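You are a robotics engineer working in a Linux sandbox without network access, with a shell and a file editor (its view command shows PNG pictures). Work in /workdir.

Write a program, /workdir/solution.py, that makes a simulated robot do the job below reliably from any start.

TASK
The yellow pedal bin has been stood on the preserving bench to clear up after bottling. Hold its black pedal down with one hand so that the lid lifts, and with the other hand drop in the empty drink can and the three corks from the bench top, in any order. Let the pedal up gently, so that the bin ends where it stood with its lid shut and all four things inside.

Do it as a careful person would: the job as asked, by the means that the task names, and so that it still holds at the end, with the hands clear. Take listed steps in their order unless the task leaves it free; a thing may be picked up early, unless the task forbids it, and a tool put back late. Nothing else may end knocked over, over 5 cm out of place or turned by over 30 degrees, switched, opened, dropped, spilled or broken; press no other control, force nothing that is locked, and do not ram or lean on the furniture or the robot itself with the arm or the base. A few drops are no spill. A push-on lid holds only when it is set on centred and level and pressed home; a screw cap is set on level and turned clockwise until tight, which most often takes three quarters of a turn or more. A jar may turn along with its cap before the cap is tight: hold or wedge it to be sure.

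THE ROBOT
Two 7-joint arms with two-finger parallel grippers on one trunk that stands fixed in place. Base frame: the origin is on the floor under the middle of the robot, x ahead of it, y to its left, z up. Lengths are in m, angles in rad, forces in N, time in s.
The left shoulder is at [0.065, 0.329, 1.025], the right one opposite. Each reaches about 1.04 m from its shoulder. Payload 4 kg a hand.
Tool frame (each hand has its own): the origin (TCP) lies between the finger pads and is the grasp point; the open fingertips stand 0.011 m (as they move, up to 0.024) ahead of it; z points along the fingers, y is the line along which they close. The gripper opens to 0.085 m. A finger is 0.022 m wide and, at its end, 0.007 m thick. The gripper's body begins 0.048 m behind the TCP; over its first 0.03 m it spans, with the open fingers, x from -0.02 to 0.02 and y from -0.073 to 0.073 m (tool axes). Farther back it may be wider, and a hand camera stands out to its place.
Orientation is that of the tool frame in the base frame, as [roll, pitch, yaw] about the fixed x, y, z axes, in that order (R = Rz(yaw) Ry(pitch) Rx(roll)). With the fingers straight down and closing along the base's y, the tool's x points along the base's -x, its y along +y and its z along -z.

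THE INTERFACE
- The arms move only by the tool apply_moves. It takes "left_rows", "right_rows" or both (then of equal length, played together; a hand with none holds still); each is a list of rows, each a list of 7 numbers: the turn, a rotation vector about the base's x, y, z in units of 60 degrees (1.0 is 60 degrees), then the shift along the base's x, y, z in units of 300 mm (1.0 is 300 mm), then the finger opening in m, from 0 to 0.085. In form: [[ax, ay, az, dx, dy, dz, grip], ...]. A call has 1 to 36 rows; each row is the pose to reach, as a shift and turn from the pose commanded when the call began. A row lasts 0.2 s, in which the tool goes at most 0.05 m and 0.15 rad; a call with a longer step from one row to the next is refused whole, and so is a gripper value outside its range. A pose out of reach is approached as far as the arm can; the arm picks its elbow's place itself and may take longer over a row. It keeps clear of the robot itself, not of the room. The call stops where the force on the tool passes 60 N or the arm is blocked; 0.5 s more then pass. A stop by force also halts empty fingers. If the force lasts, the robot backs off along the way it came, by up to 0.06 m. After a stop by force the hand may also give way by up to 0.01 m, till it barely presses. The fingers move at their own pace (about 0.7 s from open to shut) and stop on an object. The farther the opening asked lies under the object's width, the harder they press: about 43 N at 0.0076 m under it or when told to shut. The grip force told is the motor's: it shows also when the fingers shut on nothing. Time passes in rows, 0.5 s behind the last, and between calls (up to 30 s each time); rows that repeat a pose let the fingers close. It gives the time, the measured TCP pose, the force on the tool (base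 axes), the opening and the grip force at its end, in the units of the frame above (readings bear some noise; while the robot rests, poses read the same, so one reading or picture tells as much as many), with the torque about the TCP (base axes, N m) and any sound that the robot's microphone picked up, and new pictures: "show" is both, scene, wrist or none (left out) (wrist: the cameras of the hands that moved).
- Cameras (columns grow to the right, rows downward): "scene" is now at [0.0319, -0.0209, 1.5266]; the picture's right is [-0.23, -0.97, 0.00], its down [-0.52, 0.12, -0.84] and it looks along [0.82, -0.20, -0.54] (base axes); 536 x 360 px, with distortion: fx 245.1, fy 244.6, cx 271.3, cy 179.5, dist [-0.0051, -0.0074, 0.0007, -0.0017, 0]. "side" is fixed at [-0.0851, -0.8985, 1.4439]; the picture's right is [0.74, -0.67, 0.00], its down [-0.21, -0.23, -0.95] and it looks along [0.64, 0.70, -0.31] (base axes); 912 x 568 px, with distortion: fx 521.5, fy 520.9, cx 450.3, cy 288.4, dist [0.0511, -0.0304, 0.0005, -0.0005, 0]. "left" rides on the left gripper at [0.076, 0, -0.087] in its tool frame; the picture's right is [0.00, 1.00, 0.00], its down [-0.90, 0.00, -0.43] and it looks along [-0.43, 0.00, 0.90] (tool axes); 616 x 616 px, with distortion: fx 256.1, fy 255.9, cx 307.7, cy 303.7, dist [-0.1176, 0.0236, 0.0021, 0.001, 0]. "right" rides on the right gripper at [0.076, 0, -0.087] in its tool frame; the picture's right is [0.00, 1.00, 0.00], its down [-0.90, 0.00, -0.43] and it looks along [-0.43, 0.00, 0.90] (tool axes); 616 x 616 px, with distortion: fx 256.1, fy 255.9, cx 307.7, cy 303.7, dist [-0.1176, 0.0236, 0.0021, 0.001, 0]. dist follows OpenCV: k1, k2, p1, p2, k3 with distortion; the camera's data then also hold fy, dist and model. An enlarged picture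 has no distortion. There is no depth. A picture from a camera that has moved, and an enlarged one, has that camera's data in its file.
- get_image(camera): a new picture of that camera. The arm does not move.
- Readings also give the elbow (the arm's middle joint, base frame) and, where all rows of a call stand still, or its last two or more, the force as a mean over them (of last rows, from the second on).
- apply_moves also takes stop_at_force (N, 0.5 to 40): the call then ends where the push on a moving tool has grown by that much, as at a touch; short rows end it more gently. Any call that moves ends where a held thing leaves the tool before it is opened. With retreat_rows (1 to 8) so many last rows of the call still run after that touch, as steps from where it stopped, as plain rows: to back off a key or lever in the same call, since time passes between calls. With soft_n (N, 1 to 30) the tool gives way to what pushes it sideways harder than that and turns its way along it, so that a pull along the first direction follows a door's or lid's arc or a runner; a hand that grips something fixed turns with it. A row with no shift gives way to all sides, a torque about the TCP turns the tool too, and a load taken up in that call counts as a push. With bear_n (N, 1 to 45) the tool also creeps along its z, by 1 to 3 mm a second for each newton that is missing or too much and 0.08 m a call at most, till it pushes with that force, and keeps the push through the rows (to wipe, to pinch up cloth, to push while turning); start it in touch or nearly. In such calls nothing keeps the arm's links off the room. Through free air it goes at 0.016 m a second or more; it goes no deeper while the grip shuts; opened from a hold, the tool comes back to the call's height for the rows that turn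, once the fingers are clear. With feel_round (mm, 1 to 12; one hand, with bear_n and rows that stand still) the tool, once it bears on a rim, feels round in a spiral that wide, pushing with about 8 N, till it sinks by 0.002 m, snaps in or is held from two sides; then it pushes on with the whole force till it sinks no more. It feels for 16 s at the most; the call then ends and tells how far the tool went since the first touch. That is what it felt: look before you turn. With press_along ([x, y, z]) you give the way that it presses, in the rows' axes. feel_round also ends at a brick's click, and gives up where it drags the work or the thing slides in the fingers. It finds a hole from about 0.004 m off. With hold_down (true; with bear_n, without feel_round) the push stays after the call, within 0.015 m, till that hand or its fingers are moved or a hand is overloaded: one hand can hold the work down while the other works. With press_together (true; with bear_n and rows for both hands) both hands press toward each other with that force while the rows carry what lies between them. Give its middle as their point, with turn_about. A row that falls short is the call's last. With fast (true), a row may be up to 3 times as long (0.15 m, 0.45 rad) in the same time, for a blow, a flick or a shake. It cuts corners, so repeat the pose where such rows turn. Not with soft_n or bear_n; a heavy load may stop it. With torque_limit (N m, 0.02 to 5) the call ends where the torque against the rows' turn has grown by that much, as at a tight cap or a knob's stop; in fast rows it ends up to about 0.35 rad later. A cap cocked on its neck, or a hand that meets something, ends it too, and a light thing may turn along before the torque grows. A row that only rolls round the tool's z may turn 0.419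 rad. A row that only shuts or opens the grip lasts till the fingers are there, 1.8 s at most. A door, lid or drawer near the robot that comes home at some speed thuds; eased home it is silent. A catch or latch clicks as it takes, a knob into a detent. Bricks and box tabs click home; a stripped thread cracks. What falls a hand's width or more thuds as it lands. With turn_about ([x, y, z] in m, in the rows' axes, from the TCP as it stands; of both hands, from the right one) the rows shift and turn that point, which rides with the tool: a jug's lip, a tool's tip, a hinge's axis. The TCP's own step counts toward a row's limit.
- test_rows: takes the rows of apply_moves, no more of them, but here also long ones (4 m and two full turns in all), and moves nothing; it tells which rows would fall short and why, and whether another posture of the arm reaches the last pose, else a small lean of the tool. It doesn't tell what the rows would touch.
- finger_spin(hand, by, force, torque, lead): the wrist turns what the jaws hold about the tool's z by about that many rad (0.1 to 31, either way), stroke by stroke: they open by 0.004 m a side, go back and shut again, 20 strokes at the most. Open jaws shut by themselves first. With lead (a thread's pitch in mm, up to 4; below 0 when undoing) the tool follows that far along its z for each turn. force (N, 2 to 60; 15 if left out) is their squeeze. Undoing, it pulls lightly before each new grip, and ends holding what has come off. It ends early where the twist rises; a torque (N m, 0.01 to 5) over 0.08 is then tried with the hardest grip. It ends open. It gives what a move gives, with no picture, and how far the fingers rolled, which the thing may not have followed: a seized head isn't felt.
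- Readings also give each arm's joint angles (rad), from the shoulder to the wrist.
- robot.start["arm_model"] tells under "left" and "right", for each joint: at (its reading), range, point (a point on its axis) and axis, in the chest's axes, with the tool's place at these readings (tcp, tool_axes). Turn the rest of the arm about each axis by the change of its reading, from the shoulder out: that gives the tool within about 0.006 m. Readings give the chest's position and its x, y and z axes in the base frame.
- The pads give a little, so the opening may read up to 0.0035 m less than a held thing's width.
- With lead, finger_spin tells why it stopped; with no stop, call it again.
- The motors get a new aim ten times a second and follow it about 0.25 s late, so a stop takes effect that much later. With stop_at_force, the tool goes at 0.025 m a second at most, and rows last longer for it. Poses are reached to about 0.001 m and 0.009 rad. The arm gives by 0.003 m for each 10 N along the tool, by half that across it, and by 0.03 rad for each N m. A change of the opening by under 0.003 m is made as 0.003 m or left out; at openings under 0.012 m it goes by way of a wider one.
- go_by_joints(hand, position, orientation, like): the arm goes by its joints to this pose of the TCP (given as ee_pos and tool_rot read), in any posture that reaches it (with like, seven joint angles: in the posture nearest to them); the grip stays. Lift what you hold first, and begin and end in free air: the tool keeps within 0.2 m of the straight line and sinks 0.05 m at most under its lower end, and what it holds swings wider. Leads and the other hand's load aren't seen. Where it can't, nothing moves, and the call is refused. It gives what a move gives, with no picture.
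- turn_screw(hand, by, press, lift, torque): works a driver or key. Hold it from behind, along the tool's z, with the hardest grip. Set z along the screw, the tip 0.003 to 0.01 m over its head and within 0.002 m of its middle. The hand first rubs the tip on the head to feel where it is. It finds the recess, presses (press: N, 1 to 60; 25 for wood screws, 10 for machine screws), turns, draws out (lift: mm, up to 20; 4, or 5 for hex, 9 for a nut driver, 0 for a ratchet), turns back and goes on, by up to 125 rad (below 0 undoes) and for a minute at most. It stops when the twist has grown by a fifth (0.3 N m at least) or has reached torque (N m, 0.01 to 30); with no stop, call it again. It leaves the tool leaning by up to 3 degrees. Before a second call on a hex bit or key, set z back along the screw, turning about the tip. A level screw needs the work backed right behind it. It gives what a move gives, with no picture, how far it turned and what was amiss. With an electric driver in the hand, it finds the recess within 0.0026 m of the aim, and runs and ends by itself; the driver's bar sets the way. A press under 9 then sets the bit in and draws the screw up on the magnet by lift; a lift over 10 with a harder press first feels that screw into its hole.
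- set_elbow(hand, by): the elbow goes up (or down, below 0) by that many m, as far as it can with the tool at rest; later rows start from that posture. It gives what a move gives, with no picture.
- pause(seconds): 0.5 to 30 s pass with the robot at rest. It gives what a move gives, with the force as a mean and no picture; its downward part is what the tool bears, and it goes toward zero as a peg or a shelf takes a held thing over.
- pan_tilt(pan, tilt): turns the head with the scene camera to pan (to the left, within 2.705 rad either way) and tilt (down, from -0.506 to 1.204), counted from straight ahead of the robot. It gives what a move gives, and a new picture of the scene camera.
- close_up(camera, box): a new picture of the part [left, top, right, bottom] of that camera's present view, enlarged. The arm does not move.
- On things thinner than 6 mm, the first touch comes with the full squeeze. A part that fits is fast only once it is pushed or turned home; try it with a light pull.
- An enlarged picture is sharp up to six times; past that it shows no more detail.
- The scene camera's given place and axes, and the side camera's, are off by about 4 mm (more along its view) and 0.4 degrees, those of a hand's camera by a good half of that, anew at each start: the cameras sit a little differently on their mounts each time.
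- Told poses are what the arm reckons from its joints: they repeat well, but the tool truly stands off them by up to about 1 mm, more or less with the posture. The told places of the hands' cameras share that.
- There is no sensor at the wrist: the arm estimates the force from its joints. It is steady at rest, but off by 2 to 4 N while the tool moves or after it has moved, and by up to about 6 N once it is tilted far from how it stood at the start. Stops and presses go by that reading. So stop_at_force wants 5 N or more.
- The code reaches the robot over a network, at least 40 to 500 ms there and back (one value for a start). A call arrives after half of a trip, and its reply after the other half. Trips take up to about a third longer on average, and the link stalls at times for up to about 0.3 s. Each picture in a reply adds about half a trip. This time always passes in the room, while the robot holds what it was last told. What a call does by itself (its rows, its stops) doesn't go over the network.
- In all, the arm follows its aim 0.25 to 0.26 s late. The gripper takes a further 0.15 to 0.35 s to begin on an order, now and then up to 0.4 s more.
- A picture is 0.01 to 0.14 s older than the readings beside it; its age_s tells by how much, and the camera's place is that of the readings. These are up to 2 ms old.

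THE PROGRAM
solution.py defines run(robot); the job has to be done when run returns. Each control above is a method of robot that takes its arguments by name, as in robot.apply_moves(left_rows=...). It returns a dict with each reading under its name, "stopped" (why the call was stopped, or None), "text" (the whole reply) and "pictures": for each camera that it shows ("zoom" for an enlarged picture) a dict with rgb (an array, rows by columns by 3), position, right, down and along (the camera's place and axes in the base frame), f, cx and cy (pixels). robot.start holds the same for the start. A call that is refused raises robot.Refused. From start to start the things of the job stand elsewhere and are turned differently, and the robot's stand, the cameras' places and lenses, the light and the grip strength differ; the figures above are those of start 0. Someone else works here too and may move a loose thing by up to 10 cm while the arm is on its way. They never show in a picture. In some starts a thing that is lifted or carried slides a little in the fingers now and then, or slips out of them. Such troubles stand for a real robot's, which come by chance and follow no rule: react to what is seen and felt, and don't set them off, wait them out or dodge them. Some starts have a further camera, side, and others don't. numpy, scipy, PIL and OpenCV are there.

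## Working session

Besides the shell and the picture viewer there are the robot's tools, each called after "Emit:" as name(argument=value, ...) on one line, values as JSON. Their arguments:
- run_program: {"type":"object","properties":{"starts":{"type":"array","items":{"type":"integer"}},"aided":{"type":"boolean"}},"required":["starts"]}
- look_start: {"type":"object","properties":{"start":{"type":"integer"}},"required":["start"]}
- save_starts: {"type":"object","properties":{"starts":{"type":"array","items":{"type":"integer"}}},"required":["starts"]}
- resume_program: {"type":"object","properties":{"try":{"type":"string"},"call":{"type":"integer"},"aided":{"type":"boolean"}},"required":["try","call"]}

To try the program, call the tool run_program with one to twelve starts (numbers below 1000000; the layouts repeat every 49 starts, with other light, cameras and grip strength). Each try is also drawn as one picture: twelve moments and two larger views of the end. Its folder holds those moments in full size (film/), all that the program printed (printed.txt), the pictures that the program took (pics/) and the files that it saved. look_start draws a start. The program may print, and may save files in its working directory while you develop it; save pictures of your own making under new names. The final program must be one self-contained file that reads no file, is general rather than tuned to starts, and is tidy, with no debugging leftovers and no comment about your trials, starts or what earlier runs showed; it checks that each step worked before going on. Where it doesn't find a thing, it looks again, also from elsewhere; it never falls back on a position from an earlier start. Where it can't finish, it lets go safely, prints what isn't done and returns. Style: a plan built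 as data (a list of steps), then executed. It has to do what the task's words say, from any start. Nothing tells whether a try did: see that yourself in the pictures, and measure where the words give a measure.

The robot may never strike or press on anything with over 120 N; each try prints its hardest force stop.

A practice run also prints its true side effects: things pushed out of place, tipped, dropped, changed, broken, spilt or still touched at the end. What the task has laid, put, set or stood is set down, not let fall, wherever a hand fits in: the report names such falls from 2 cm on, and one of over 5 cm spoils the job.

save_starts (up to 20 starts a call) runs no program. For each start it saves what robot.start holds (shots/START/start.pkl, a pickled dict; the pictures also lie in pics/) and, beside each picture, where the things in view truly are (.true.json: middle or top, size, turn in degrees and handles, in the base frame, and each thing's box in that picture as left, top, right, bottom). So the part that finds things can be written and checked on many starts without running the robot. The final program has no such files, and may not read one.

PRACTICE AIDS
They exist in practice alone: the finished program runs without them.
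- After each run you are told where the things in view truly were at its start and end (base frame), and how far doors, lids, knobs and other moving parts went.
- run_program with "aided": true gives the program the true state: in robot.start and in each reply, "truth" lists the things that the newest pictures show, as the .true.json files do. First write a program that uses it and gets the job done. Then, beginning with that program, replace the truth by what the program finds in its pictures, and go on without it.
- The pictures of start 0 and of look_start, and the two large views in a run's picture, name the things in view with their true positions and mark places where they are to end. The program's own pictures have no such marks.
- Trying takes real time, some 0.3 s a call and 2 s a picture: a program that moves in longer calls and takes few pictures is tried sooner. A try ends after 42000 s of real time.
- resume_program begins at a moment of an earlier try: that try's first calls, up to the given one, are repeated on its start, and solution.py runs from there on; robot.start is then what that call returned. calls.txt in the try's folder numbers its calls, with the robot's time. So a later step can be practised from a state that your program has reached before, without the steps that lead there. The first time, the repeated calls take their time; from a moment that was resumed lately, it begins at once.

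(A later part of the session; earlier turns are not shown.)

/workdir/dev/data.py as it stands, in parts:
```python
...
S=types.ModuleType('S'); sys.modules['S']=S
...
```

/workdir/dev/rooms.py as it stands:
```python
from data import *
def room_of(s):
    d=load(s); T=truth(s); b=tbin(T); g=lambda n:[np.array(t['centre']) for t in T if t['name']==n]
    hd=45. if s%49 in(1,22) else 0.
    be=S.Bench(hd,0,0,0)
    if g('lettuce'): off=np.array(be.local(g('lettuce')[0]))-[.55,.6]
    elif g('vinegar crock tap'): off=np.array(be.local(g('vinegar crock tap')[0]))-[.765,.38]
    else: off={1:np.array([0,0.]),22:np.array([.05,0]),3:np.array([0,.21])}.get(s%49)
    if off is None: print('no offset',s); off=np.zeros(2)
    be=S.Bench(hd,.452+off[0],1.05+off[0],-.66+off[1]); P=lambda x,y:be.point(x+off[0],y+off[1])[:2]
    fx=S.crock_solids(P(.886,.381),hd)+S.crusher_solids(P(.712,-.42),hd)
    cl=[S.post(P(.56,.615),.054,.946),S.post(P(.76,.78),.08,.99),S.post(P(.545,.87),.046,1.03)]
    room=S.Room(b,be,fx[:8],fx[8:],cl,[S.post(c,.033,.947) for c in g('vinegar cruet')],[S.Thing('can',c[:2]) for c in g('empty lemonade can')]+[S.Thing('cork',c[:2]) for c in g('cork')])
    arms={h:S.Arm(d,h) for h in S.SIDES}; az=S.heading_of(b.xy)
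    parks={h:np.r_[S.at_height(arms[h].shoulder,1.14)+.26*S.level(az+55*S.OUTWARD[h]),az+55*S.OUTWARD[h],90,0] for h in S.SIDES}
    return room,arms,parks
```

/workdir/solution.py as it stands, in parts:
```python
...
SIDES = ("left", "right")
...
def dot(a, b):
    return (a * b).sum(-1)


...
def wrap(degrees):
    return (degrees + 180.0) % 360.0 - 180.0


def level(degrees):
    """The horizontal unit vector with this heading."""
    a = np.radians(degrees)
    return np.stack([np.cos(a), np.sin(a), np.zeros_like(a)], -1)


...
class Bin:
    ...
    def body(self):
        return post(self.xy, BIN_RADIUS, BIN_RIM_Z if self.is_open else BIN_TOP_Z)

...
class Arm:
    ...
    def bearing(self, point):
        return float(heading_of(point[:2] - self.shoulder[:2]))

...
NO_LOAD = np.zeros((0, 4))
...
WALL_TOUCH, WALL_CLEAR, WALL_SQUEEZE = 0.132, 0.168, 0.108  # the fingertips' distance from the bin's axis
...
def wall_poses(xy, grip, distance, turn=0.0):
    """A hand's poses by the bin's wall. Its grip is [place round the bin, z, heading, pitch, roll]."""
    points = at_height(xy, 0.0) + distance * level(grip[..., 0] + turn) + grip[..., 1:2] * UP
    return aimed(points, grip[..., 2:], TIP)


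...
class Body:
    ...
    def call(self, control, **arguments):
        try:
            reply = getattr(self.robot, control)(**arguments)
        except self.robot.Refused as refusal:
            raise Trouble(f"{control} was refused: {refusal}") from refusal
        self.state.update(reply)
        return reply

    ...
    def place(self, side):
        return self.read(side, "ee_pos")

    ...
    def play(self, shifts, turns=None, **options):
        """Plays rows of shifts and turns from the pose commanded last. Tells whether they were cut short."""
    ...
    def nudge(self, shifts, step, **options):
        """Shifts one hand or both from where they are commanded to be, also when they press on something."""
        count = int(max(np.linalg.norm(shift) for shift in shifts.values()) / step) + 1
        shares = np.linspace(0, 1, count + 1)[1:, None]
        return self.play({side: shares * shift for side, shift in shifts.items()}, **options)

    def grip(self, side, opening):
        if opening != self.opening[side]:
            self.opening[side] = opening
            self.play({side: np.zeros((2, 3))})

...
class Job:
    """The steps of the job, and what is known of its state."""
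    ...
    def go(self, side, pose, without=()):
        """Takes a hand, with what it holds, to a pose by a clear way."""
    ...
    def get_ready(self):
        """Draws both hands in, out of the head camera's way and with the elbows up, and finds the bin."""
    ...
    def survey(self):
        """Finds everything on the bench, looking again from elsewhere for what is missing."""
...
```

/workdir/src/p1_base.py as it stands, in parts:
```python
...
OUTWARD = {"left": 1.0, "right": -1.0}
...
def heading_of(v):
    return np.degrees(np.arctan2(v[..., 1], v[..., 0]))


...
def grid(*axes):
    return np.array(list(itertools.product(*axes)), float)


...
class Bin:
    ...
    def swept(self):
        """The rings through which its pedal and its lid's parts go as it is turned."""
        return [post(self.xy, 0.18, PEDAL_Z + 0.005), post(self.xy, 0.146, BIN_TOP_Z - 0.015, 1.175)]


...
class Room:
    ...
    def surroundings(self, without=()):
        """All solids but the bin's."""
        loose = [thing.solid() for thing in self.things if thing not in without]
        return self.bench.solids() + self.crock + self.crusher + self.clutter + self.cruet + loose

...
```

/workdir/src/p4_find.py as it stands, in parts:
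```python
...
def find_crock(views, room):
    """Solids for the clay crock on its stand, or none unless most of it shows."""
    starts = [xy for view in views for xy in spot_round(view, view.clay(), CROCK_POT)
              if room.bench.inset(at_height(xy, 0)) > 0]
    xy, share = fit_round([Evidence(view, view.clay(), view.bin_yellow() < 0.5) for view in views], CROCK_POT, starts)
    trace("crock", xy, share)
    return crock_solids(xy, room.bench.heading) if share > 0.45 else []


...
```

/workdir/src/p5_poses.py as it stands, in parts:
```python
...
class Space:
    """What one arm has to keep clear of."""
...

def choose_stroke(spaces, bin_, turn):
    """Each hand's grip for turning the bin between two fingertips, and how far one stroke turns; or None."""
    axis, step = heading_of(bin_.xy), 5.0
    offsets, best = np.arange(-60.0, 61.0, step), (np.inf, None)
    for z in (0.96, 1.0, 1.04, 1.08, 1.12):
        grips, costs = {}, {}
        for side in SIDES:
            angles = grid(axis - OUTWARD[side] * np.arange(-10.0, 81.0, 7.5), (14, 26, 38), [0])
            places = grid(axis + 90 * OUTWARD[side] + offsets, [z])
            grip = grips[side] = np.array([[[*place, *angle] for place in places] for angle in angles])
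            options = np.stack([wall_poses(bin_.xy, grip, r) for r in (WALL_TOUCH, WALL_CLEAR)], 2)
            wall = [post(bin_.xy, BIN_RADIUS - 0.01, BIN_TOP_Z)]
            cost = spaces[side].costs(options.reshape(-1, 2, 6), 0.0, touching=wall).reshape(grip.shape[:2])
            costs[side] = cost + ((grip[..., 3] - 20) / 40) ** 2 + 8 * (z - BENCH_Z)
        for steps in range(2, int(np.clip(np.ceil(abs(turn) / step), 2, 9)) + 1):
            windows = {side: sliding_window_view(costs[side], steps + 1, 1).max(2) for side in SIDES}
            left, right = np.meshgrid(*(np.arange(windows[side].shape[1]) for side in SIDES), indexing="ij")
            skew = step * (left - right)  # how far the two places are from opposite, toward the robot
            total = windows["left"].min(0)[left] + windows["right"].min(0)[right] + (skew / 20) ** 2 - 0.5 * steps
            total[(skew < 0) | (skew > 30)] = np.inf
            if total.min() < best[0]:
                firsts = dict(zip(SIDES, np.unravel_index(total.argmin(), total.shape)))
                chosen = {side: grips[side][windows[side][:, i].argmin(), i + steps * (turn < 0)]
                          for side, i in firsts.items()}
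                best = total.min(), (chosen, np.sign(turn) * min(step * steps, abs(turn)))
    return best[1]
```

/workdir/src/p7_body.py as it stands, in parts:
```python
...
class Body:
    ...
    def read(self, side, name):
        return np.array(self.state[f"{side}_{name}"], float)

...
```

```bash
cd /workdir && cp -r src src_bak3 && python3 - <<'E'
import re
p='src/p4_find.py'; s=open(p).read()
s=s.replace("if share > 0.45 else []","if share > 0.15 else []"); open(p,'w').write(s)
p='src/p5_poses.py'; s=open(p).read()
s=s.replace("def choose_stroke(spaces, bin_, turn):","def choose_stroke(spaces, bin_, turn, rolls=(0, 45, 90)):")
s=s.replace("angles = grid(axis - OUTWARD[side] * np.arange(-10.0, 81.0, 7.5), (14, 26, 38), [0])",
 "angles = grid(axis - OUTWARD[side] * np.arange(-10.0, 81.0, 7.5), (14, 26, 38), -OUTWARD[side] * np.array(rolls))")
open(p,'w').write(s)
E
cat > dev/t_st2.py <<'E'
from rooms import *
for s in eval(sys.argv[1]):
    room,arms,parks=room_of(s); t0=time.time()
    sp={h:S.Space(arms[h],room.surroundings()+room.bin.swept(),S.NO_LOAD) for h in S.SIDES}
    ax=S.heading_of(room.bin.xy)
    for rolls in ((0,),(45,),(90,),(0,45,90)):
        st=S.choose_stroke(sp,room.bin,60.,rolls)
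        print(s,rolls,st and (int(st[1]),'skew',round(180-(st[0]['left'][0]-st[0]['right'][0]))*-1,[st[0][h].round(2).tolist() for h in S.SIDES]),round(time.time()-t0,1),flush=True)
E
cd dev && python3 t_st2.py "[3,4,33,36,42,43,47]"
```

```text
3 (0,) (45, 'skew', 15, [[72.04, 0.96, -42.96, 14.0, -0.0], [-122.96, 0.96, 34.54, 26.0, 0.0]]) 0.4
3 (45,) (30, 'skew', 15, [[72.04, 0.96, -42.96, 14.0, -45.0], [-122.96, 0.96, 27.04, 26.0, 45.0]]) 0.8
3 (90,) (40, 'skew', 15, [[52.04, 0.96, -35.46, 26.0, -90.0], [-142.96, 0.96, 34.54, 26.0, 90.0]]) 1.1
3 (0, 45, 90) (45, 'skew', 10, [[62.04, 0.96, -42.96, 26.0, -90.0], [-127.96, 0.96, 34.54, 26.0, 0.0]]) 2.2
4 (0,) (20, 'skew', 20, [[115.22, 0.96, -17.28, 26.0, -0.0], [-84.78, 0.96, 52.72, 14.0, 0.0]]) 0.3
4 (45,) (35, 'skew', 20, [[105.22, 1.0, -17.28, 26.0, -45.0], [-94.78, 1.0, 52.72, 14.0, 45.0]]) 0.7
4 (90,) (45, 'skew', 15, [[100.22, 1.04, -9.78, 38.0, -90.0], [-94.78, 1.04, 45.22, 14.0, 90.0]]) 0.9
4 (0, 45, 90) (45, 'skew', 20, [[105.22, 1.0, -17.28, 26.0, -45.0], [-94.78, 1.0, 45.22, 14.0, 90.0]]) 1.9
33 (0,) (30, 'skew', 20, [[73.0, 0.96, -47.0, 14.0, -0.0], [-127.0, 0.96, 23.0, 26.0, 0.0]]) 0.3
33 (45,) (20, 'skew', 15, [[78.0, 0.96, -47.0, 14.0, -45.0], [-117.0, 0.96, 30.5, 14.0, 45.0]]) 0.5
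33 (90,) (45, 'skew', 20, [[68.0, 1.0, -39.5, 14.0, -90.0], [-132.0, 1.0, 15.5, 14.0, 90.0]]) 0.8
33 (0, 45, 90) (45, 'skew', 20, [[68.0, 1.0, -39.5, 14.0, -90.0], [-132.0, 1.0, 15.5, 14.0, 90.0]]) 1.6
36 (0,) (20, 'skew', 20, [[78.75, 0.96, -38.75, 14.0, -0.0], [-121.25, 0.96, 23.75, 14.0, 0.0]]) 0.3
36 (45,) (25, 'skew', 20, [[73.75, 0.96, -38.75, 14.0, -45.0], [-126.25, 0.96, 23.75, 14.0, 45.0]]) 0.5
36 (90,) (45, 'skew', 20, [[68.75, 1.0, -31.25, 14.0, -90.0], [-131.25, 1.0, 8.75, 14.0, 90.0]]) 0.7
36 (0, 45, 90) (45, 'skew', 20, [[68.75, 1.0, -31.25, 14.0, -90.0], [-131.25, 1.0, 8.75, 14.0, 90.0]]) 1.4
42 (0,) (40, 'skew', 20, [[75.13, 0.96, -39.87, 26.0, -0.0], [-124.87, 0.96, 37.63, 26.0, 0.0]]) 0.3
42 (45,) (30, 'skew', 20, [[75.13, 0.96, -32.37, 14.0, -45.0], [-124.87, 0.96, 30.13, 26.0, 45.0]]) 0.6
42 (90,) (45, 'skew', 10, [[65.13, 0.96, -32.37, 26.0, -90.0], [-124.87, 0.96, 15.13, 38.0, 90.0]]) 0.9
42 (0, 45, 90) (45, 'skew', 15, [[65.13, 0.96, -32.37, 26.0, -90.0], [-129.87, 0.96, 37.63, 26.0, 0.0]]) 1.9
43 (0,) (20, 'skew', 20, [[76.62, 0.96, -43.38, 14.0, -0.0], [-123.38, 0.96, 26.62, 26.0, 0.0]]) 0.3
43 (45,) (35, 'skew', 20, [[71.62, 1.0, -43.38, 14.0, -45.0], [-128.38, 1.0, 19.12, 14.0, 45.0]]) 0.5
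43 (90,) (40, 'skew', 15, [[66.62, 1.0, -35.88, 14.0, -90.0], [-128.38, 1.0, 11.62, 14.0, 90.0]]) 0.8
43 (0, 45, 90) (40, 'skew', 15, [[66.62, 1.0, -35.88, 14.0, -90.0], [-128.38, 1.0, 11.62, 14.0, 90.0]]) 1.6
47 (0,) (25, 'skew', 15, [[68.7, 0.96, -48.8, 14.0, -0.0], [-126.3, 0.96, 21.2, 26.0, 0.0]]) 0.3
47 (45,) (35, 'skew', 15, [[63.7, 1.0, -48.8, 14.0, -45.0], [-131.3, 1.0, 21.2, 14.0, 45.0]]) 0.6
47 (90,) (35, 'skew', 15, [[63.7, 1.0, -48.8, 14.0, -90.0], [-131.3, 1.0, 21.2, 14.0, 90.0]]) 0.9
47 (0, 45, 90) (35, 'skew', 15, [[63.7, 1.0, -48.8, 14.0, -90.0], [-131.3, 1.0, 21.2, 14.0, 90.0]]) 1.9
```

```bash
cd /workdir && cat > dev/exp2.py <<'E'

def trace(*a): pass
def run(robot):
    np.set_printoptions(precision=3, suppress=True, linewidth=200)
    job = Job(robot); body, room = job.body, job.room
    job.get_ready(); job.survey()
    def true_bin():
        o = body.call('get_image', camera='scene')
        b = [t for t in o['truth'] if t['name'] == 'yellow recycling bin'][0]
        return Bin(np.array(b['centre'][:2]), wrap(b['yaw'] - 90), rough=False)
    room.bin = home = true_bin()
    d = 1 if home.yaw > 0 else -1
    def F(): return np.array([body.read(s, 'wrist_force') for s in SIDES]).round(0).tolist()
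    def P(): return np.array([body.place(s) for s in SIDES])
    def stroke(turn, N, rolls, mode):
        solids = room.surroundings() + room.bin.swept()
        spaces = {side: Space(body.arms[side], solids, NO_LOAD) for side in SIDES}
        grips, sweep = choose_stroke(spaces, room.bin, turn, rolls)
        for side in SIDES:
            body.grip(side, 0.0)
            job.go(side, wall_poses(room.bin.xy, grips[side], WALL_CLEAR))
        xy = room.bin.xy; old = room.bin
        homeward = np.clip(home.xy - xy, -0.03, 0.03)
        def tips(distance, share):
            return np.array([wall_poses(xy + share * homeward, grips[side], distance, share * sweep)[:3] for side in SIDES])
        R = 0.127
        f0 = F()
        body.nudge(dict(zip(SIDES, tips(R, 0) - P())), 0.006)
        f1 = F(); p1 = P() - tips(R, 0)
        inward = np.array([level(body.arms[s].bearing(body.place(s)) - 90 * OUTWARD[s]) for s in SIDES])
        shares = np.linspace(0, 1, int(abs(sweep) / 2.5) + 4)[1:]
        arc = np.stack([tips(R, share) - tips(R, 0) for share in shares], 1)
        depth = 0
        if mode == 'own':
            while depth < 0.064 and -np.mean(dot(np.array(F()), inward)) < N:
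                body.nudge(dict(zip(SIDES, 0.008 * inward)), 0.004); depth += 0.008
            f2 = F(); p2 = P() - tips(R, 0); mid = true_bin()
            body.play(dict(zip(SIDES, arc)))
            f3 = F(); p3 = P() - tips(R, 1)
            body.nudge(dict(zip(SIDES, -depth * inward)), 0.008)
        else:
            body.play({s: np.zeros((12, 3)) for s in SIDES}, bear_n=N, press_together=True)
            print('   ', body.state['text'][:300].replace('\n', ' | '))
            f2 = F(); p2 = P() - tips(R, 0); mid = true_bin()
            body.play(dict(zip(SIDES, arc)), bear_n=N, press_together=True)
            print('   ', body.state['text'][:300].replace('\n', ' | '))
            f3 = F(); p3 = P() - tips(R, 1)
        for _ in range(3):
            miss = tips(WALL_CLEAR, 1) - P()
            if np.abs(miss).max() < 0.004: break
            body.nudge(dict(zip(SIDES, miss)), 0.006)
        room.bin = true_bin()
        print(mode, 'N', N, 'sweep %.0f' % sweep, 'got %.0f' % wrap(room.bin.yaw - old.yaw), 'wanted', homeward, 'moved', room.bin.xy - old.xy, 'in squeeze', mid.xy - old.xy, wrap(mid.yaw - old.yaw), 'depth %.3f' % depth, 't', body.state['time'], [g.round(0).tolist() for g in grips.values()])
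        print('      F', f0, f1, f2, f3, '\n      dP', p1.round(3).tolist(), p2.round(3).tolist(), p3.round(3).tolist())
    try:
        for N, rolls, mode in ((28, (90,), 'own'), (28, (0,), 'own'), (18, (90,), 'own'), (28, (90,), 'built-in')):
            print('---', N, rolls, mode)
            stroke(d * 45., N, rolls, mode)
            stroke(float(wrap(home.yaw - room.bin.yaw)) or -d * 5., N, rolls, mode)
    except Exception:
        import traceback; print(traceback.format_exc())
E
cat src/p*.py dev/exp2.py > solution.py && python3 -m py_compile solution.py
```

```text
(no output)
```

Emit:
run_program(starts=[43,36,33], aided=true)

```text
start 43: the program ran to its end; ended at 245 s after 131 calls; force stops 0; side effects: none; picture: runs/020_start43/film.png
truly, at the start (base frame, m): empty lemonade can middle [0.544, -0.387, 0.917], turned 24.0 degrees; yellow recycling bin middle [0.937, -0.138, 1.032], turned 21.0 degrees; cork middle [0.54, -0.028, 0.881], turned 171.0 degrees; cork middle [0.588, 0.116, 0.881], turned 24.0 degrees; cork middle [0.805, 0.096, 0.881], turned -21.0 degrees; vinegar cruet middle [0.6, 0.197, 0.902], turned -90.0 degrees; lettuce middle [0.6, 0.6, 0.906], turned -90.0 degrees
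truly, at the end (base frame, m): empty lemonade can middle [0.544, -0.387, 0.917], turned 24.0 degrees; yellow recycling bin middle [0.974, -0.13, 1.032], turned 0.0 degrees; cork middle [0.54, -0.028, 0.881], turned 171.0 degrees; cork middle [0.588, 0.116, 0.881], turned 24.0 degrees; cork middle [0.805, 0.096, 0.881], turned -21.0 degrees; yellow recycling bin pedal middle [0.973, -0.28, 0.899], turned to -0.0 degrees (shut 0.0, open 6.0); can crusher middle [0.888, -0.42, 0.934], turned -90.0 degrees; can crusher lever middle [0.979, -0.42, 1.123], turned to 85.0 degrees (shut 0.0, open 85.0); yellow recycling bin lid middle [0.974, -0.131, 1.223], turned to -0.0 degrees (shut 0.0, open 94.0); vinegar cruet middle [0.6, 0.197, 0.902], turned -90.0 degrees; vinegar crock middle [0.899, 0.38, 1.014], turned -90.0 degrees; vinegar crock tap middle [0.815, 0.38, 1.043], turned to 0.0 degrees (shut 0.0, open 90.0)
truly, parts that move: vinegar crock tap turns from 0 (shut) to 90 (open) degrees: 0 at the start, 0 to 0 on the way, 0 at the end; empty preserving jar lid turns from 0 (shut) to 115 (open) degrees: -0 at the start, -0 to -0 on the way, -0 at the end; yellow recycling bin lid turns from 0 (shut) to 94 (open) degrees: -0 at the start, -0 to -0 on the way, -0 at the end; yellow recycling bin pedal turns from 0 (shut) to 6 (open) degrees: -0 at the start, -0 to -0 on the way, -0 at the end; can crusher lever turns from 0 (shut) to 85 (open) degrees: 85 at the start, 85 to 85 on the way, 85 at the end
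.0, 22.0, 2.0], [2.0, -20.0, -1.0]] 
      dP [[0.001, 0.004, 0.001], [-0.003, -0.005, -0.0]] [[0.003, 0.004, 0.001], [-0.004, -0.002, -0.0]] [[-0.0, 0.002, -0.0], [-0.001, -0.004, -0.001]]
--- 28 (90,) built-in
    time: 219.1 | left_ee_pos: [0.9024, -0.0005, 1.0058] | left_tool_rot: [1.822, -0.012, 0.988] | left_wrist_force: [-1.1, 1.5, 1.5] | left_mean force: [-9.07, 22.3, 3.31] | left_moment: [0.31, -0.12, 0.1] | left_finger_gap: 0.0 | left_grip_force: 22.8 | left_joint angles: [0.29, 0.99, 0.037, 1.164, -2.365, 0.447, 0.9
    time: 223.9 | left_ee_pos: [0.986, -0.0072, 1.0027] | left_tool_rot: [1.837, -0.033, 1.084] | left_wrist_force: [-0.5, 0.7, -1.5] | left_moment: [0.18, -0.35, 0.1] | left_finger_gap: 0.0 | left_grip_force: 23.0 | left_joint angles: [0.258, 1.197, -0.119, 0.688, -1.749, 0.141, 0.37] | left_elbow: [0.4401, 0.2351, 1.
built-in N 28 sweep -35 got -32 wanted [-0.008 -0.001] moved [ 0.018 -0.004] in squeeze [ 0.006 -0.002] -3.0 depth 0.000 t 226.6 [[107.0, 1.0, -36.0, 14.0, -90.0], [-88.0, 1.0, 12.0, 14.0, 90.0]]
      F [[-2.0, 1.0, 2.0], [1.0, 0.0, -1.0]] [[-3.0, 6.0, 2.0], [2.0, -6.0, -2.0]] [[-1.0, 2.0, 2.0], [2.0, 0.0, -2.0]] [[-0.0, 1.0, -2.0], [2.0, -1.0, -1.0]] 
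      dP [[0.0, 0.003, 0.0], [-0.0, -0.007, 0.0]] [[0.01, 0.004, 0.001], [-0.001, -0.007, 0.0]] [[0.025, -0.001, -0.002], [0.003, 0.012, 0.001]]
    time: 237.2 | left_ee_pos: [0.9871, -0.0047, 1.005] | left_tool_rot: [1.82, -0.01, 1.138] | left_wrist_force: [0.4, 1.4, 0.5] | left_mean force: [9.47, 17.83, 0.48] | left_moment: [0.21, -0.1, -0.1] | left_finger_gap: 0.0 | left_grip_force: 23.1 | left_joint angles: [0.333, 1.183, 0.08, 0.717, -2.119, 0.166, 0.525]
    time: 242.0 | left_ee_pos: [0.8809, -0.0172, 1.0048] | left_tool_rot: [1.826, -0.021, 1.189] | left_wrist_force: [-0.9, -1.1, 0.0] | left_moment: [0.3, -0.19, 0.22] | left_finger_gap: 0.0 | left_grip_force: 23.0 | left_joint angles: [0.703, 1.0, 0.593, 1.288, -2.808, 0.436, 0.817] | left_elbow: [0.336, 0.104, 1.249
built-in N 28 sweep 35 got 30 wanted [-0.026  0.003] moved [0.011 0.011] in squeeze [0.007 0.002] 2.0 depth 0.000 t 244.5 [[72.0, 1.0, -28.0, 14.0, -90.0], [-128.0, 1.0, 12.0, 14.0, 90.0]]
      F [[-2.0, -0.0, 0.0], [1.0, -0.0, -2.0]] [[-1.0, 4.0, 1.0], [-3.0, -4.0, 0.0]] [[0.0, 1.0, 0.0], [2.0, 0.0, -1.0]] [[-1.0, -1.0, 0.0], [0.0, -1.0, -0.0]] 
      dP [[0.002, 0.004, -0.0], [-0.001, -0.003, -0.001]] [[0.001, 0.007, 0.0], [0.009, -0.004, -0.001]] [[-0.003, -0.01, -0.0], [0.021, 0.007, -0.002]]

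start 36: the program ran to its end; ended at 237 s after 132 calls; force stops 0; side effects: none; picture: runs/020_start36/film.png
truly, at the start (base frame, m): empty lemonade can middle [0.546, -0.125, 0.917], turned 65.0 degrees; yellow recycling bin middle [0.945, -0.188, 1.032], turned 1.0 degrees; cork middle [0.608, 0.021, 0.881], turned 77.0 degrees; cork middle [0.574, 0.462, 0.881], turned 43.0 degrees; cork middle [0.771, 0.209, 0.881], turned 48.0 degrees; vinegar cruet middle [0.6, 0.388, 0.902], turned -90.0 degrees; lettuce middle [0.6, 0.55, 0.906], turned -90.0 degrees; vinegar crock tap middle [0.815, 0.33, 1.043], turned to 0.0 degrees (shut 0.0, open 90.0)
truly, at the end (base frame, m): empty lemonade can middle [0.546, -0.125, 0.917], turned 65.0 degrees; yellow recycling bin middle [0.969, -0.187, 1.032], turned -23.0 degrees; cork middle [0.608, 0.021, 0.881], turned 77.0 degrees; cork middle [0.574, 0.462, 0.881], turned 43.0 degrees; cork middle [0.771, 0.209, 0.881], turned 48.0 degrees; yellow recycling bin pedal middle [0.909, -0.324, 0.899], turned to -0.0 degrees (shut 0.0, open 6.0); can crusher middle [0.888, -0.47, 0.934], turned -90.0 degrees; can crusher lever middle [0.979, -0.47, 1.123], turned to 85.0 degrees (shut 0.0, open 85.0); yellow recycling bin lid middle [0.968, -0.188, 1.223], turned to -0.0 degrees (shut 0.0, open 94.0); vinegar crock middle [0.899, 0.33, 1.014], turned -90.0 degrees; vinegar crock tap middle [0.815, 0.33, 1.043], turned to 0.0 degrees (shut 0.0, open 90.0)
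truly, parts that move: vinegar crock tap turns from 0 (shut) to 90 (open) degrees: 0 at the start, 0 to 0 on the way, 0 at the end; empty preserving jar lid turns from 0 (shut) to 115 (open) degrees: -0 at the start, -0 to -0 on the way, -0 at the end; yellow recycling bin lid turns from 0 (shut) to 94 (open) degrees: -0 at the start, -0 to -0 on the way, -0 at the end; yellow recycling bin pedal turns from 0 (shut) to 6 (open) degrees: -0 at the start, -0 to -0 on the way, -0 at the end; can crusher lever turns from 0 (shut) to 85 (open) degrees: 85 at the start, 85 to 85 on the way, 85 at the end
, 9.0, 0.0], [0.0, -13.0, -2.0]] 
      dP [[0.001, 0.005, -0.001], [-0.001, -0.004, -0.0]] [[0.003, 0.004, -0.001], [-0.002, -0.002, -0.001]] [[-0.007, -0.012, -0.0], [-0.0, 0.005, -0.002]]
--- 28 (90,) built-in
    time: 212.7 | left_ee_pos: [0.93, -0.0458, 1.0056] | left_tool_rot: [1.82, -0.012, 1.082] | left_wrist_force: [-1.6, 0.3, 0.1] | left_mean force: [-10.93, 23.97, 2.95] | left_moment: [0.28, 0.07, 0.09] | left_finger_gap: 0.0 | left_grip_force: 29.5 | left_joint angles: [0.424, 1.072, 0.134, 0.977, -2.574, 0.283, 0.
    time: 216.9 | left_ee_pos: [0.9838, -0.0595, 1.0062] | left_tool_rot: [1.829, -0.025, 1.15] | left_wrist_force: [-0.3, -0.9, -0.6] | left_moment: [0.15, 0.13, 0.05] | left_finger_gap: 0.0 | left_grip_force: 29.8 | left_joint angles: [0.365, 1.246, -0.115, 0.569, -2.32, -0.021, 0.883] | left_elbow: [0.4341, 0.1929, 
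built-in N 28 sweep -30 got -28 wanted [-0.024 -0.007] moved [ 0.004 -0.015] in squeeze [ 0.006 -0.002] -3.0 depth 0.000 t 220.0 [[104.0, 1.0, -31.0, 14.0, -90.0], [-96.0, 1.0, 9.0, 14.0, 90.0]]
      F [[-0.0, -1.0, 0.0], [1.0, 2.0, -2.0]] [[-5.0, 3.0, 2.0], [1.0, -2.0, -1.0]] [[-2.0, 0.0, 0.0], [2.0, 2.0, -0.0]] [[-0.0, -1.0, -1.0], [2.0, 3.0, 0.0]] 
      dP [[-0.001, 0.004, 0.0], [0.0, -0.004, 0.0]] [[0.009, 0.002, 0.001], [-0.001, -0.004, -0.0]] [[0.021, -0.004, 0.001], [0.003, 0.012, 0.0]]
    time: 231.0 | left_ee_pos: [0.9845, -0.058, 1.0049] | left_tool_rot: [1.817, -0.012, 1.084] | left_wrist_force: [0.0, 0.4, -1.5] | left_mean force: [1.99, 19.61, -1.53] | left_moment: [0.16, -0.24, 0.02] | left_finger_gap: 0.0 | left_grip_force: 30.2 | left_joint angles: [0.361, 1.25, 0.009, 0.572, -1.606, 0.124, 0
    time: 234.8 | left_ee_pos: [0.9016, -0.0565, 1.0034] | left_tool_rot: [1.822, -0.022, 1.14] | left_wrist_force: [0.5, -1.7, -1.7] | left_moment: [0.36, -0.03, 0.11] | left_finger_gap: 0.0 | left_grip_force: 29.5 | left_joint angles: [0.675, 1.065, 0.559, 1.117, -2.704, 0.365, 0.721] | left_elbow: [0.3519, 0.1042, 1
built-in N 28 sweep 25 got 20 wanted [-0.028  0.008] moved [-0.004  0.009] in squeeze [0.003 0.   ] 0.0 depth 0.000 t 237.1 [[79.0, 1.0, -31.0, 14.0, -90.0], [-121.0, 1.0, 9.0, 14.0, 90.0]]
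      F [[-0.0, -2.0, -2.0], [1.0, 3.0, -1.0]] [[-1.0, 4.0, -1.0], [-2.0, -0.0, 0.0]] [[0.0, 0.0, -2.0], [2.0, 3.0, 1.0]] [[0.0, -2.0, -2.0], [0.0, 3.0, 0.0]] 
      dP [[0.001, 0.004, -0.0], [-0.002, -0.003, 0.001]] [[0.003, 0.003, 0.0], [0.002, -0.003, -0.0]] [[0.003, -0.002, -0.001], [0.011, 0.002, -0.001]]

start 33: the program ran to its end; ended at 273 s after 133 calls; force stops 0; side effects: none; picture: runs/020_start33/film.png
truly, at the start (base frame, m): empty lemonade can middle [0.622, -0.365, 0.917], turned -44.0 degrees; yellow recycling bin middle [0.922, -0.196, 1.032], turned 120.0 degrees; cork middle [0.662, -0.224, 0.881], turned -116.0 degrees; cork middle [0.549, -0.019, 0.881], turned 150.0 degrees; cork middle [0.697, 0.025, 0.881], turned 37.0 degrees; lettuce middle [0.6, 0.55, 0.906], turned -90.0 degrees; vinegar cruet middle [0.6, 0.122, 0.902], turned -90.0 degrees
truly, at the end (base frame, m): empty lemonade can middle [0.622, -0.365, 0.917], turned -44.0 degrees; yellow recycling bin middle [0.96, -0.193, 1.032], turned 142.0 degrees; cork middle [0.662, -0.224, 0.881], turned -116.0 degrees; cork middle [0.549, -0.019, 0.881], turned 150.0 degrees; cork middle [0.697, 0.025, 0.881], turned 37.0 degrees; yellow recycling bin pedal middle [1.051, -0.074, 0.899], turned to -0.0 degrees (shut 0.0, open 6.0); can crusher middle [0.888, -0.47, 0.934], turned -90.0 degrees; can crusher lever middle [0.979, -0.47, 1.123], turned to 85.0 degrees (shut 0.0, open 85.0); yellow recycling bin lid middle [0.96, -0.192, 1.223], turned to -0.0 degrees (shut 0.0, open 94.0); vinegar crock middle [0.899, 0.33, 1.014], turned -90.0 degrees; vinegar crock tap middle [0.815, 0.33, 1.043], turned to 0.0 degrees (shut 0.0, open 90.0);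 vinegar cruet middle [0.6, 0.122, 0.902], turned -90.0 degrees; box of cat biscuits middle [0.664, -0.204, 0.625], turned -89.0 degrees
truly, parts that move: vinegar crock tap turns from 0 (shut) to 90 (open) degrees: 0 at the start, 0 to 0 on the way, 0 at the end; yellow recycling bin lid turns from 0 (shut) to 94 (open) degrees: -0 at the start, -0 to -0 on the way, -0 at the end; yellow recycling bin pedal turns from 0 (shut) to 6 (open) degrees: -0 at the start, -0 to -0 on the way, -0 at the end; can crusher lever turns from 0 (shut) to 85 (open) degrees: 85 at the start, 85 to 85 on the way, 85 at the end
11.0, 0.0], [-5.0, 0.0, 0.0]] 
      dP [[-0.001, 0.003, -0.001], [-0.0, -0.005, -0.0]] [[-0.002, 0.002, -0.001], [-0.0, -0.004, 0.0]] [[-0.005, -0.01, 0.001], [-0.001, 0.022, 0.0]]
--- 28 (90,) built-in
    time: 244.0 | left_ee_pos: [0.9681, -0.0834, 1.0051] | left_tool_rot: [1.82, -0.012, 1.042] | left_wrist_force: [-2.4, 3.3, -1.1] | left_mean force: [-5.17, 23.0, -1.51] | left_moment: [-0.19, -0.48, -0.33] | left_finger_gap: 0.0 | left_grip_force: 26.0 | left_joint angles: [0.386, 1.23, 0.01, 0.611, -1.71, 0.143, 
    time: 249.2 | left_ee_pos: [0.8565, -0.1005, 1.0062] | left_tool_rot: [1.82, -0.014, 1.065] | left_wrist_force: [-2.0, 3.3, -0.6] | left_moment: [-0.28, -0.54, -0.46] | left_finger_gap: 0.0 | left_grip_force: 26.4 | left_joint angles: [0.752, 1.018, 0.548, 1.222, -2.735, 0.428, 0.777] | left_elbow: [0.327, 0.089, 1
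built-in N 28 sweep 35 got 20 wanted [-0.03   0.024] moved [0.02  0.035] in squeeze [ 0.003 -0.003] 2.0 depth 0.000 t 252.4 [[77.0, 1.0, -33.0, 14.0, -90.0], [-123.0, 1.0, 7.0, 14.0, 90.0]]
      F [[-0.0, 2.0, -1.0], [-4.0, 3.0, 2.0]] [[-0.0, 6.0, -2.0], [-6.0, -1.0, 1.0]] [[-2.0, 3.0, -1.0], [-4.0, 3.0, -0.0]] [[-2.0, 3.0, -1.0], [-3.0, 3.0, 1.0]] 
      dP [[0.002, 0.005, 0.0], [-0.002, -0.003, 0.0]] [[0.002, 0.002, 0.0], [0.004, -0.008, -0.001]] [[-0.004, -0.033, 0.001], [0.012, 0.009, -0.001]]
    time: 266.2 | left_ee_pos: [0.9524, -0.0419, 1.0048] | left_tool_rot: [1.826, -0.007, 1.075] | left_wrist_force: [-20.0, 34.4, 1.0] | left_mean force: [-16.78, 27.75, 0.93] | left_moment: [-0.24, -0.69, -0.12] | left_finger_gap: 0.0 | left_grip_force: 26.1 | left_joint angles: [0.374, 1.131, 0.068, 0.84, -2.313, 0.
    time: 269.9 | left_ee_pos: [0.9676, -0.0547, 1.0042] | left_tool_rot: [1.836, -0.019, 1.127] | left_wrist_force: [-1.7, 2.2, -1.5] | left_moment: [-0.29, -0.52, -0.35] | left_finger_gap: 0.0 | left_grip_force: 26.7 | left_joint angles: [0.403, 1.18, 0.065, 0.716, -2.262, 0.094, 0.672] | left_elbow: [0.4201, 0.182, 
built-in N 28 sweep -15 got -17 wanted [-0.03  -0.011] moved [-0.014 -0.008] in squeeze [0.001 0.001] -1.0 depth 0.000 t 272.3 [[94.0, 1.0, -31.0, 14.0, -90.0], [-101.0, 1.0, 9.0, 14.0, 90.0]]
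      F [[-0.0, 2.0, -1.0], [-2.0, 3.0, 1.0]] [[-6.0, 8.0, 0.0], [-4.0, -1.0, 2.0]] [[-20.0, 34.0, 1.0], [-14.0, -21.0, 3.0]] [[-2.0, 2.0, -2.0], [-1.0, 3.0, 1.0]] 
      dP [[0.0, 0.005, -0.001], [-0.0, -0.005, -0.0]] [[0.004, 0.007, -0.0], [-0.003, -0.002, -0.0]] [[0.017, 0.007, -0.001], [0.003, 0.006, -0.001]]
```

```bash
cd /workdir && for s in 43 36 33; do echo "=== $s"; grep -v "time:" runs/020_start$s/printed.txt | head -21; done
```

```text
=== 43
--- 28 (90,) own
own N 28 sweep -45 got -47 wanted [0. 0.] moved [ 0.009 -0.002] in squeeze [0. 0.] 0.0 depth 0.064 t 86.8 [[112.0, 1.0, -36.0, 14.0, -90.0], [-83.0, 1.0, 12.0, 14.0, 90.0]]
      F [[0.0, 2.0, 2.0], [0.0, -1.0, -0.0]] [[-4.0, 6.0, 1.0], [3.0, -4.0, -1.0]] [[-2.0, 24.0, 3.0], [4.0, -26.0, -0.0]] [[-0.0, 0.0, 0.0], [2.0, 0.0, -0.0]] 
      dP [[-0.001, 0.003, -0.0], [0.001, -0.004, 0.001]] [[-0.007, -0.001, -0.0], [0.0, -0.003, 0.001]] [[-0.001, 0.005, -0.003], [-0.003, 0.003, 0.001]]
own N 28 sweep 35 got 29 wanted [-0.009  0.002] moved [0.004 0.005] in squeeze [0.001 0.002] -3.0 depth 0.064 t 111.7 [[72.0, 1.0, -36.0, 14.0, -90.0], [-123.0, 1.0, 12.0, 14.0, 90.0]]
      F [[-0.0, -1.0, 0.0], [1.0, -0.0, 0.0]] [[0.0, 4.0, 0.0], [-4.0, -5.0, 0.0]] [[9.0, 19.0, 0.0], [-5.0, -24.0, 1.0]] [[2.0, 22.0, 4.0], [-0.0, -22.0, -2.0]] 
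      dP [[0.001, 0.004, -0.0], [-0.002, -0.004, 0.0]] [[0.005, 0.003, 0.0], [-0.008, 0.005, 0.001]] [[0.001, 0.003, 0.001], [-0.006, 0.001, -0.001]]
--- 28 (0,) own
own N 28 sweep -20 got -18 wanted [-0.013 -0.003] moved [-0.006 -0.004] in squeeze [0. 0.] 0.0 depth 0.064 t 143.1 [[97.0, 1.0, -43.0, 14.0, -0.0], [-103.0, 1.0, 19.0, 26.0, 0.0]]
      F [[-1.0, 0.0, 0.0], [1.0, 1.0, 1.0]] [[-1.0, 3.0, 2.0], [-0.0, -4.0, 1.0]] [[1.0, 24.0, 3.0], [-1.0, -25.0, 2.0]] [[5.0, 23.0, 1.0], [-1.0, -22.0, 1.0]] 
      dP [[0.0, 0.001, -0.001], [-0.0, -0.004, -0.0]] [[-0.003, -0.0, -0.0], [-0.002, -0.002, 0.0]] [[-0.001, 0.001, -0.0], [-0.003, 0.002, -0.001]]
own N 28 sweep 20 got 15 wanted [-0.007  0.001] moved [0.002 0.002] in squeeze [0. 0.] -1.0 depth 0.064 t 166.4 [[77.0, 1.0, -43.0, 14.0, -0.0], [-123.0, 1.0, 19.0, 26.0, 0.0]]
      F [[-0.0, -0.0, 1.0], [1.0, 1.0, -0.0]] [[0.0, 3.0, -0.0], [-3.0, -3.0, 0.0]] [[6.0, 24.0, 1.0], [-2.0, -23.0, 2.0]] [[5.0, 23.0, 3.0], [-7.0, -22.0, 1.0]] 
      dP [[0.0, 0.002, 0.0], [-0.001, -0.003, 0.0]] [[0.0, 0.001, 0.0], [-0.005, 0.001, 0.001]] [[0.001, -0.001, 0.001], [-0.006, 0.003, -0.0]]
--- 18 (90,) own
own N 18 sweep -35 got -33 wanted [-0.009 -0.001] moved [-0.001 -0.001] in squeeze [0. 0.] 0.0 depth 0.024 t 193.4 [[107.0, 1.0, -36.0, 14.0, -90.0], [-88.0, 1.0, 12.0, 14.0, 90.0]]
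      F [[1.0, 2.0, 2.0], [2.0, -0.0, -1.0]] [[-4.0, 5.0, 1.0], [2.0, -7.0, -1.0]] [[-1.0, 21.0, 3.0], [1.0, -24.0, 0.0]] [[4.0, 21.0, 2.0], [-3.0, -20.0, 2.0]] 
      dP [[-0.001, 0.004, 0.0], [0.0, -0.006, -0.0]] [[-0.001, 0.004, 0.0], [-0.0, -0.005, -0.0]] [[0.002, 0.006, -0.001], [-0.002, 0.002, 0.0]]
own N 18 sweep 35 got 35 wanted [-0.008  0.   ] moved [0.    0.001] in squeeze [0.001 0.   ] -1.0 depth 0.024 t 210.8 [[72.0, 1.0, -36.0, 14.0, -90.0], [-123.0, 1.0, 12.0, 14.0, 90.0]]
      F [[-1.0, 1.0, -0.0], [0.0, 0.0, -1.0]] [[1.0, 5.0, 1.0], [-6.0, -5.0, 1.0]] [[8.0, 20.0, 2.0], [-6.0, -22.0, 1.0]] [[-1.0, 22.0, 2.0], [2.0, -20.0, -1.0]] 
      dP [[0.001, 0.004, 0.001], [-0.003, -0.005, -0.0]] [[0.003, 0.004, 0.001], [-0.004, -0.002, -0.0]] [[-0.0, 0.002, -0.0], [-0.001, -0.004, -0.001]]
=== 36
--- 28 (90,) own
own N 28 sweep -40 got -32 wanted [0. 0.] moved [ 0.013 -0.006] in squeeze [0. 0.] 2.0 depth 0.064 t 79.6 [[109.0, 1.0, -31.0, 14.0, -90.0], [-91.0, 1.0, 16.0, 14.0, 90.0]]
      F [[-0.0, -0.0, -1.0], [0.0, 3.0, -2.0]] [[-4.0, 5.0, -0.0], [2.0, -4.0, -0.0]] [[0.0, 23.0, 0.0], [3.0, -22.0, 0.0]] [[8.0, 18.0, -1.0], [-5.0, -18.0, 2.0]] 
      dP [[0.0, 0.005, -0.0], [-0.0, -0.006, 0.0]] [[-0.006, 0.002, -0.0], [0.002, -0.003, 0.0]] [[-0.003, 0.002, -0.001], [-0.001, 0.004, 0.001]]
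own N 28 sweep 32 got 30 wanted [-0.013  0.006] moved [-0.003  0.008] in squeeze [0.001 0.001] -2.0 depth 0.064 t 100.8 [[74.0, 1.0, -31.0, 14.0, -90.0], [-126.0, 1.0, 9.0, 14.0, 90.0]]
      F [[-0.0, -1.0, -0.0], [1.0, 3.0, -1.0]] [[-2.0, 3.0, -0.0], [-6.0, -1.0, -1.0]] [[10.0, 19.0, 1.0], [-6.0, -21.0, 0.0]] [[1.0, 23.0, 2.0], [0.0, -21.0, -1.0]] 
      dP [[0.001, 0.003, -0.0], [-0.002, -0.003, 0.001]] [[0.004, 0.002, 0.001], [-0.006, 0.004, 0.0]] [[0.001, 0.003, -0.0], [-0.005, 0.002, -0.001]]
--- 28 (0,) own
own N 28 sweep -25 got -19 wanted [-0.01  -0.002] moved [ 0.003 -0.006] in squeeze [0. 0.] 0.0 depth 0.064 t 130.4 [[104.0, 1.0, -39.0, 14.0, -0.0], [-96.0, 1.0, 16.0, 14.0, 0.0]]
      F [[-1.0, -0.0, -1.0], [2.0, 2.0, -2.0]] [[-2.0, 2.0, -0.0], [0.0, -1.0, -1.0]] [[3.0, 16.0, 1.0], [-2.0, -17.0, 1.0]] [[-0.0, 17.0, -2.0], [0.0, -14.0, 1.0]] 
      dP [[0.0, 0.001, -0.0], [-0.0, -0.002, -0.001]] [[-0.004, -0.001, -0.0], [-0.001, -0.0, -0.0]] [[-0.005, -0.001, -0.001], [-0.001, 0.005, -0.0]]
own N 28 sweep 20 got 16 wanted [-0.013  0.004] moved [-0.004  0.005] in squeeze [0. 0.] -1.0 depth 0.064 t 152.5 [[79.0, 1.0, -39.0, 14.0, -0.0], [-121.0, 1.0, 16.0, 14.0, 0.0]]
      F [[-2.0, -0.0, -0.0], [1.0, 1.0, -1.0]] [[-1.0, 2.0, 0.0], [1.0, 1.0, 0.0]] [[4.0, 23.0, 1.0], [-4.0, -22.0, 1.0]] [[4.0, 22.0, 2.0], [-4.0, -19.0, 1.0]] 
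      dP [[0.0, 0.002, -0.001], [0.0, -0.0, 0.0]] [[0.002, 0.0, -0.001], [-0.004, 0.004, 0.0]] [[-0.0, -0.001, 0.0], [-0.004, 0.004, 0.0]]
--- 18 (90,) own
own N 18 sweep -40 got -40 wanted [-0.009 -0.001] moved [ 0.001 -0.004] in squeeze [0. 0.] 1.0 depth 0.064 t 185.7 [[114.0, 1.0, -31.0, 14.0, -90.0], [-86.0, 1.0, 9.0, 14.0, 90.0]]
      F [[-1.0, -0.0, -0.0], [-0.0, 3.0, -1.0]] [[-3.0, 2.0, -0.0], [2.0, -2.0, -2.0]] [[-2.0, 21.0, 1.0], [4.0, -24.0, 0.0]] [[-0.0, -1.0, -0.0], [2.0, 2.0, -2.0]] 
      dP [[-0.001, 0.002, -0.0], [0.0, -0.004, -0.0]] [[-0.009, -0.002, -0.001], [0.0, -0.003, -0.0]] [[-0.004, 0.003, -0.002], [-0.003, 0.001, -0.001]]
own N 18 sweep 40 got 29 wanted [-0.01   0.003] moved [0.014 0.01 ] in squeeze [0.001 0.   ] 0.0 depth 0.024 t 204.2 [[74.0, 1.0, -31.0, 14.0, -90.0], [-126.0, 1.0, 9.0, 14.0, 90.0]]
      F [[-1.0, 0.0, -1.0], [1.0, 4.0, -1.0]] [[-0.0, 4.0, -0.0], [-5.0, -3.0, 0.0]] [[5.0, 19.0, -0.0], [-6.0, -20.0, -1.0]] [[-3.0, 9.0, 0.0], [0.0, -13.0, -2.0]] 
      dP [[0.001, 0.005, -0.001], [-0.001, -0.004, -0.0]] [[0.003, 0.004, -0.001], [-0.002, -0.002, -0.001]] [[-0.007, -0.012, -0.0], [-0.0, 0.005, -0.002]]
=== 33
--- 28 (90,) own
own N 28 sweep 45 got 42 wanted [0. 0.] moved [0.015 0.005] in squeeze [0.001 0.002] -3.0 depth 0.064 t 96.2 [[68.0, 1.0, -40.0, 14.0, -90.0], [-132.0, 1.0, 15.0, 14.0, 90.0]]
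      F [[-1.0, 1.0, -1.0], [-3.0, 3.0, 1.0]] [[1.0, 6.0, -0.0], [-8.0, 0.0, 3.0]] [[10.0, 20.0, -0.0], [-13.0, -19.0, 4.0]] [[-4.0, 23.0, 1.0], [-2.0, -21.0, -1.0]] 
      dP [[0.002, 0.005, 0.0], [-0.002, -0.002, 0.001]] [[0.006, 0.003, 0.001], [-0.008, 0.01, 0.0]] [[-0.002, -0.002, 0.001], [-0.005, 0.003, -0.003]]
own N 28 sweep -40 got -28 wanted [-0.015 -0.005] moved [ 0.007 -0.02 ] in squeeze [0. 0.] 2.0 depth 0.064 t 123.4 [[108.0, 1.0, -32.0, 14.0, -90.0], [-92.0, 1.0, 16.0, 14.0, 90.0]]
      F [[-1.0, 2.0, -1.0], [-3.0, 3.0, 1.0]] [[-6.0, 7.0, 0.0], [-3.0, -2.0, 1.0]] [[-1.0, 26.0, 1.0], [-0.0, -20.0, 2.0]] [[6.0, 21.0, -2.0], [-9.0, -10.0, 2.0]] 
      dP [[-0.0, 0.004, 0.001], [0.0, -0.005, 0.0]] [[-0.008, 0.0, 0.001], [0.002, -0.003, 0.001]] [[-0.006, -0.001, 0.0], [-0.001, 0.015, -0.0]]
--- 28 (0,) own
own N 28 sweep 15 got 10 wanted [-0.022  0.015] moved [-0.011  0.012] in squeeze [0. 0.] 0.0 depth 0.064 t 156.3 [[77.0, 1.0, -40.0, 14.0, -0.0], [-123.0, 1.0, 22.0, 26.0, 0.0]]
      F [[-2.0, 0.0, -1.0], [-2.0, 3.0, 2.0]] [[0.0, 4.0, -0.0], [-7.0, 1.0, 1.0]] [[3.0, 24.0, 0.0], [-6.0, -21.0, 3.0]] [[7.0, 20.0, 0.0], [-8.0, -19.0, 3.0]] 
      dP [[0.001, 0.002, -0.001], [-0.001, -0.002, 0.001]] [[0.001, 0.001, -0.0], [-0.003, 0.002, 0.002]] [[-0.0, -0.003, -0.001], [-0.003, 0.003, 0.001]]
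own N 28 sweep -20 got -15 wanted [-0.011  0.003] moved [ 0.    -0.001] in squeeze [0. 0.] 0.0 depth 0.064 t 182.5 [[98.0, 1.0, -47.0, 14.0, -0.0], [-102.0, 1.0, 23.0, 26.0, 0.0]]
      F [[-1.0, 0.0, -0.0], [-2.0, 3.0, 2.0]] [[-3.0, 5.0, -1.0], [-4.0, -2.0, 2.0]] [[2.0, 24.0, 0.0], [-7.0, -20.0, 3.0]] [[1.0, 22.0, -1.0], [-7.0, -19.0, 3.0]] 
      dP [[0.001, 0.002, -0.001], [0.0, -0.003, 0.0]] [[-0.001, 0.001, -0.001], [-0.001, -0.002, 0.001]] [[-0.003, -0.001, -0.001], [-0.001, 0.003, 0.002]]
--- 18 (90,) own
own N 18 sweep 45 got 34 wanted [-0.011  0.004] moved [0.017 0.013] in squeeze [0.    0.001] 0.0 depth 0.024 t 212.6 [[68.0, 1.0, -32.0, 14.0, -90.0], [-127.0, 1.0, 8.0, 14.0, 90.0]]
      F [[-1.0, 1.0, -1.0], [-3.0, 2.0, -1.0]] [[-2.0, 8.0, -1.0], [-9.0, -0.0, 1.0]] [[7.0, 21.0, 0.0], [-12.0, -18.0, 3.0]] [[-2.0, 11.0, 1.0], [-3.0, -13.0, 0.0]] 
      dP [[0.002, 0.005, 0.0], [-0.002, -0.003, -0.0]] [[0.004, 0.004, 0.0], [-0.003, -0.001, 0.0]] [[-0.007, -0.013, -0.0], [-0.0, 0.004, -0.001]]
own N 18 sweep -40 got -24 wanted [-0.028 -0.009] moved [ 0.004 -0.033] in squeeze [0. 0.] 0.0 depth 0.024 t 232.3 [[109.0, 1.0, -31.0, 14.0, -90.0], [-91.0, 1.0, 9.0, 14.0, 90.0]]
      F [[-0.0, 0.0, -1.0], [-2.0, 2.0, -0.0]] [[-5.0, 6.0, -1.0], [-1.0, -2.0, 1.0]] [[-1.0, 22.0, -0.0], [-5.0, -19.0, 1.0]] [[1.0, 11.0, 0.0], [-5.0, 0.0, 0.0]] 
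      dP [[-0.001, 0.003, -0.001], [-0.0, -0.005, -0.0]] [[-0.002, 0.002, -0.001], [-0.0, -0.004, 0.0]] [[-0.005, -0.01, 0.001], [-0.001, 0.022, 0.0]]
```

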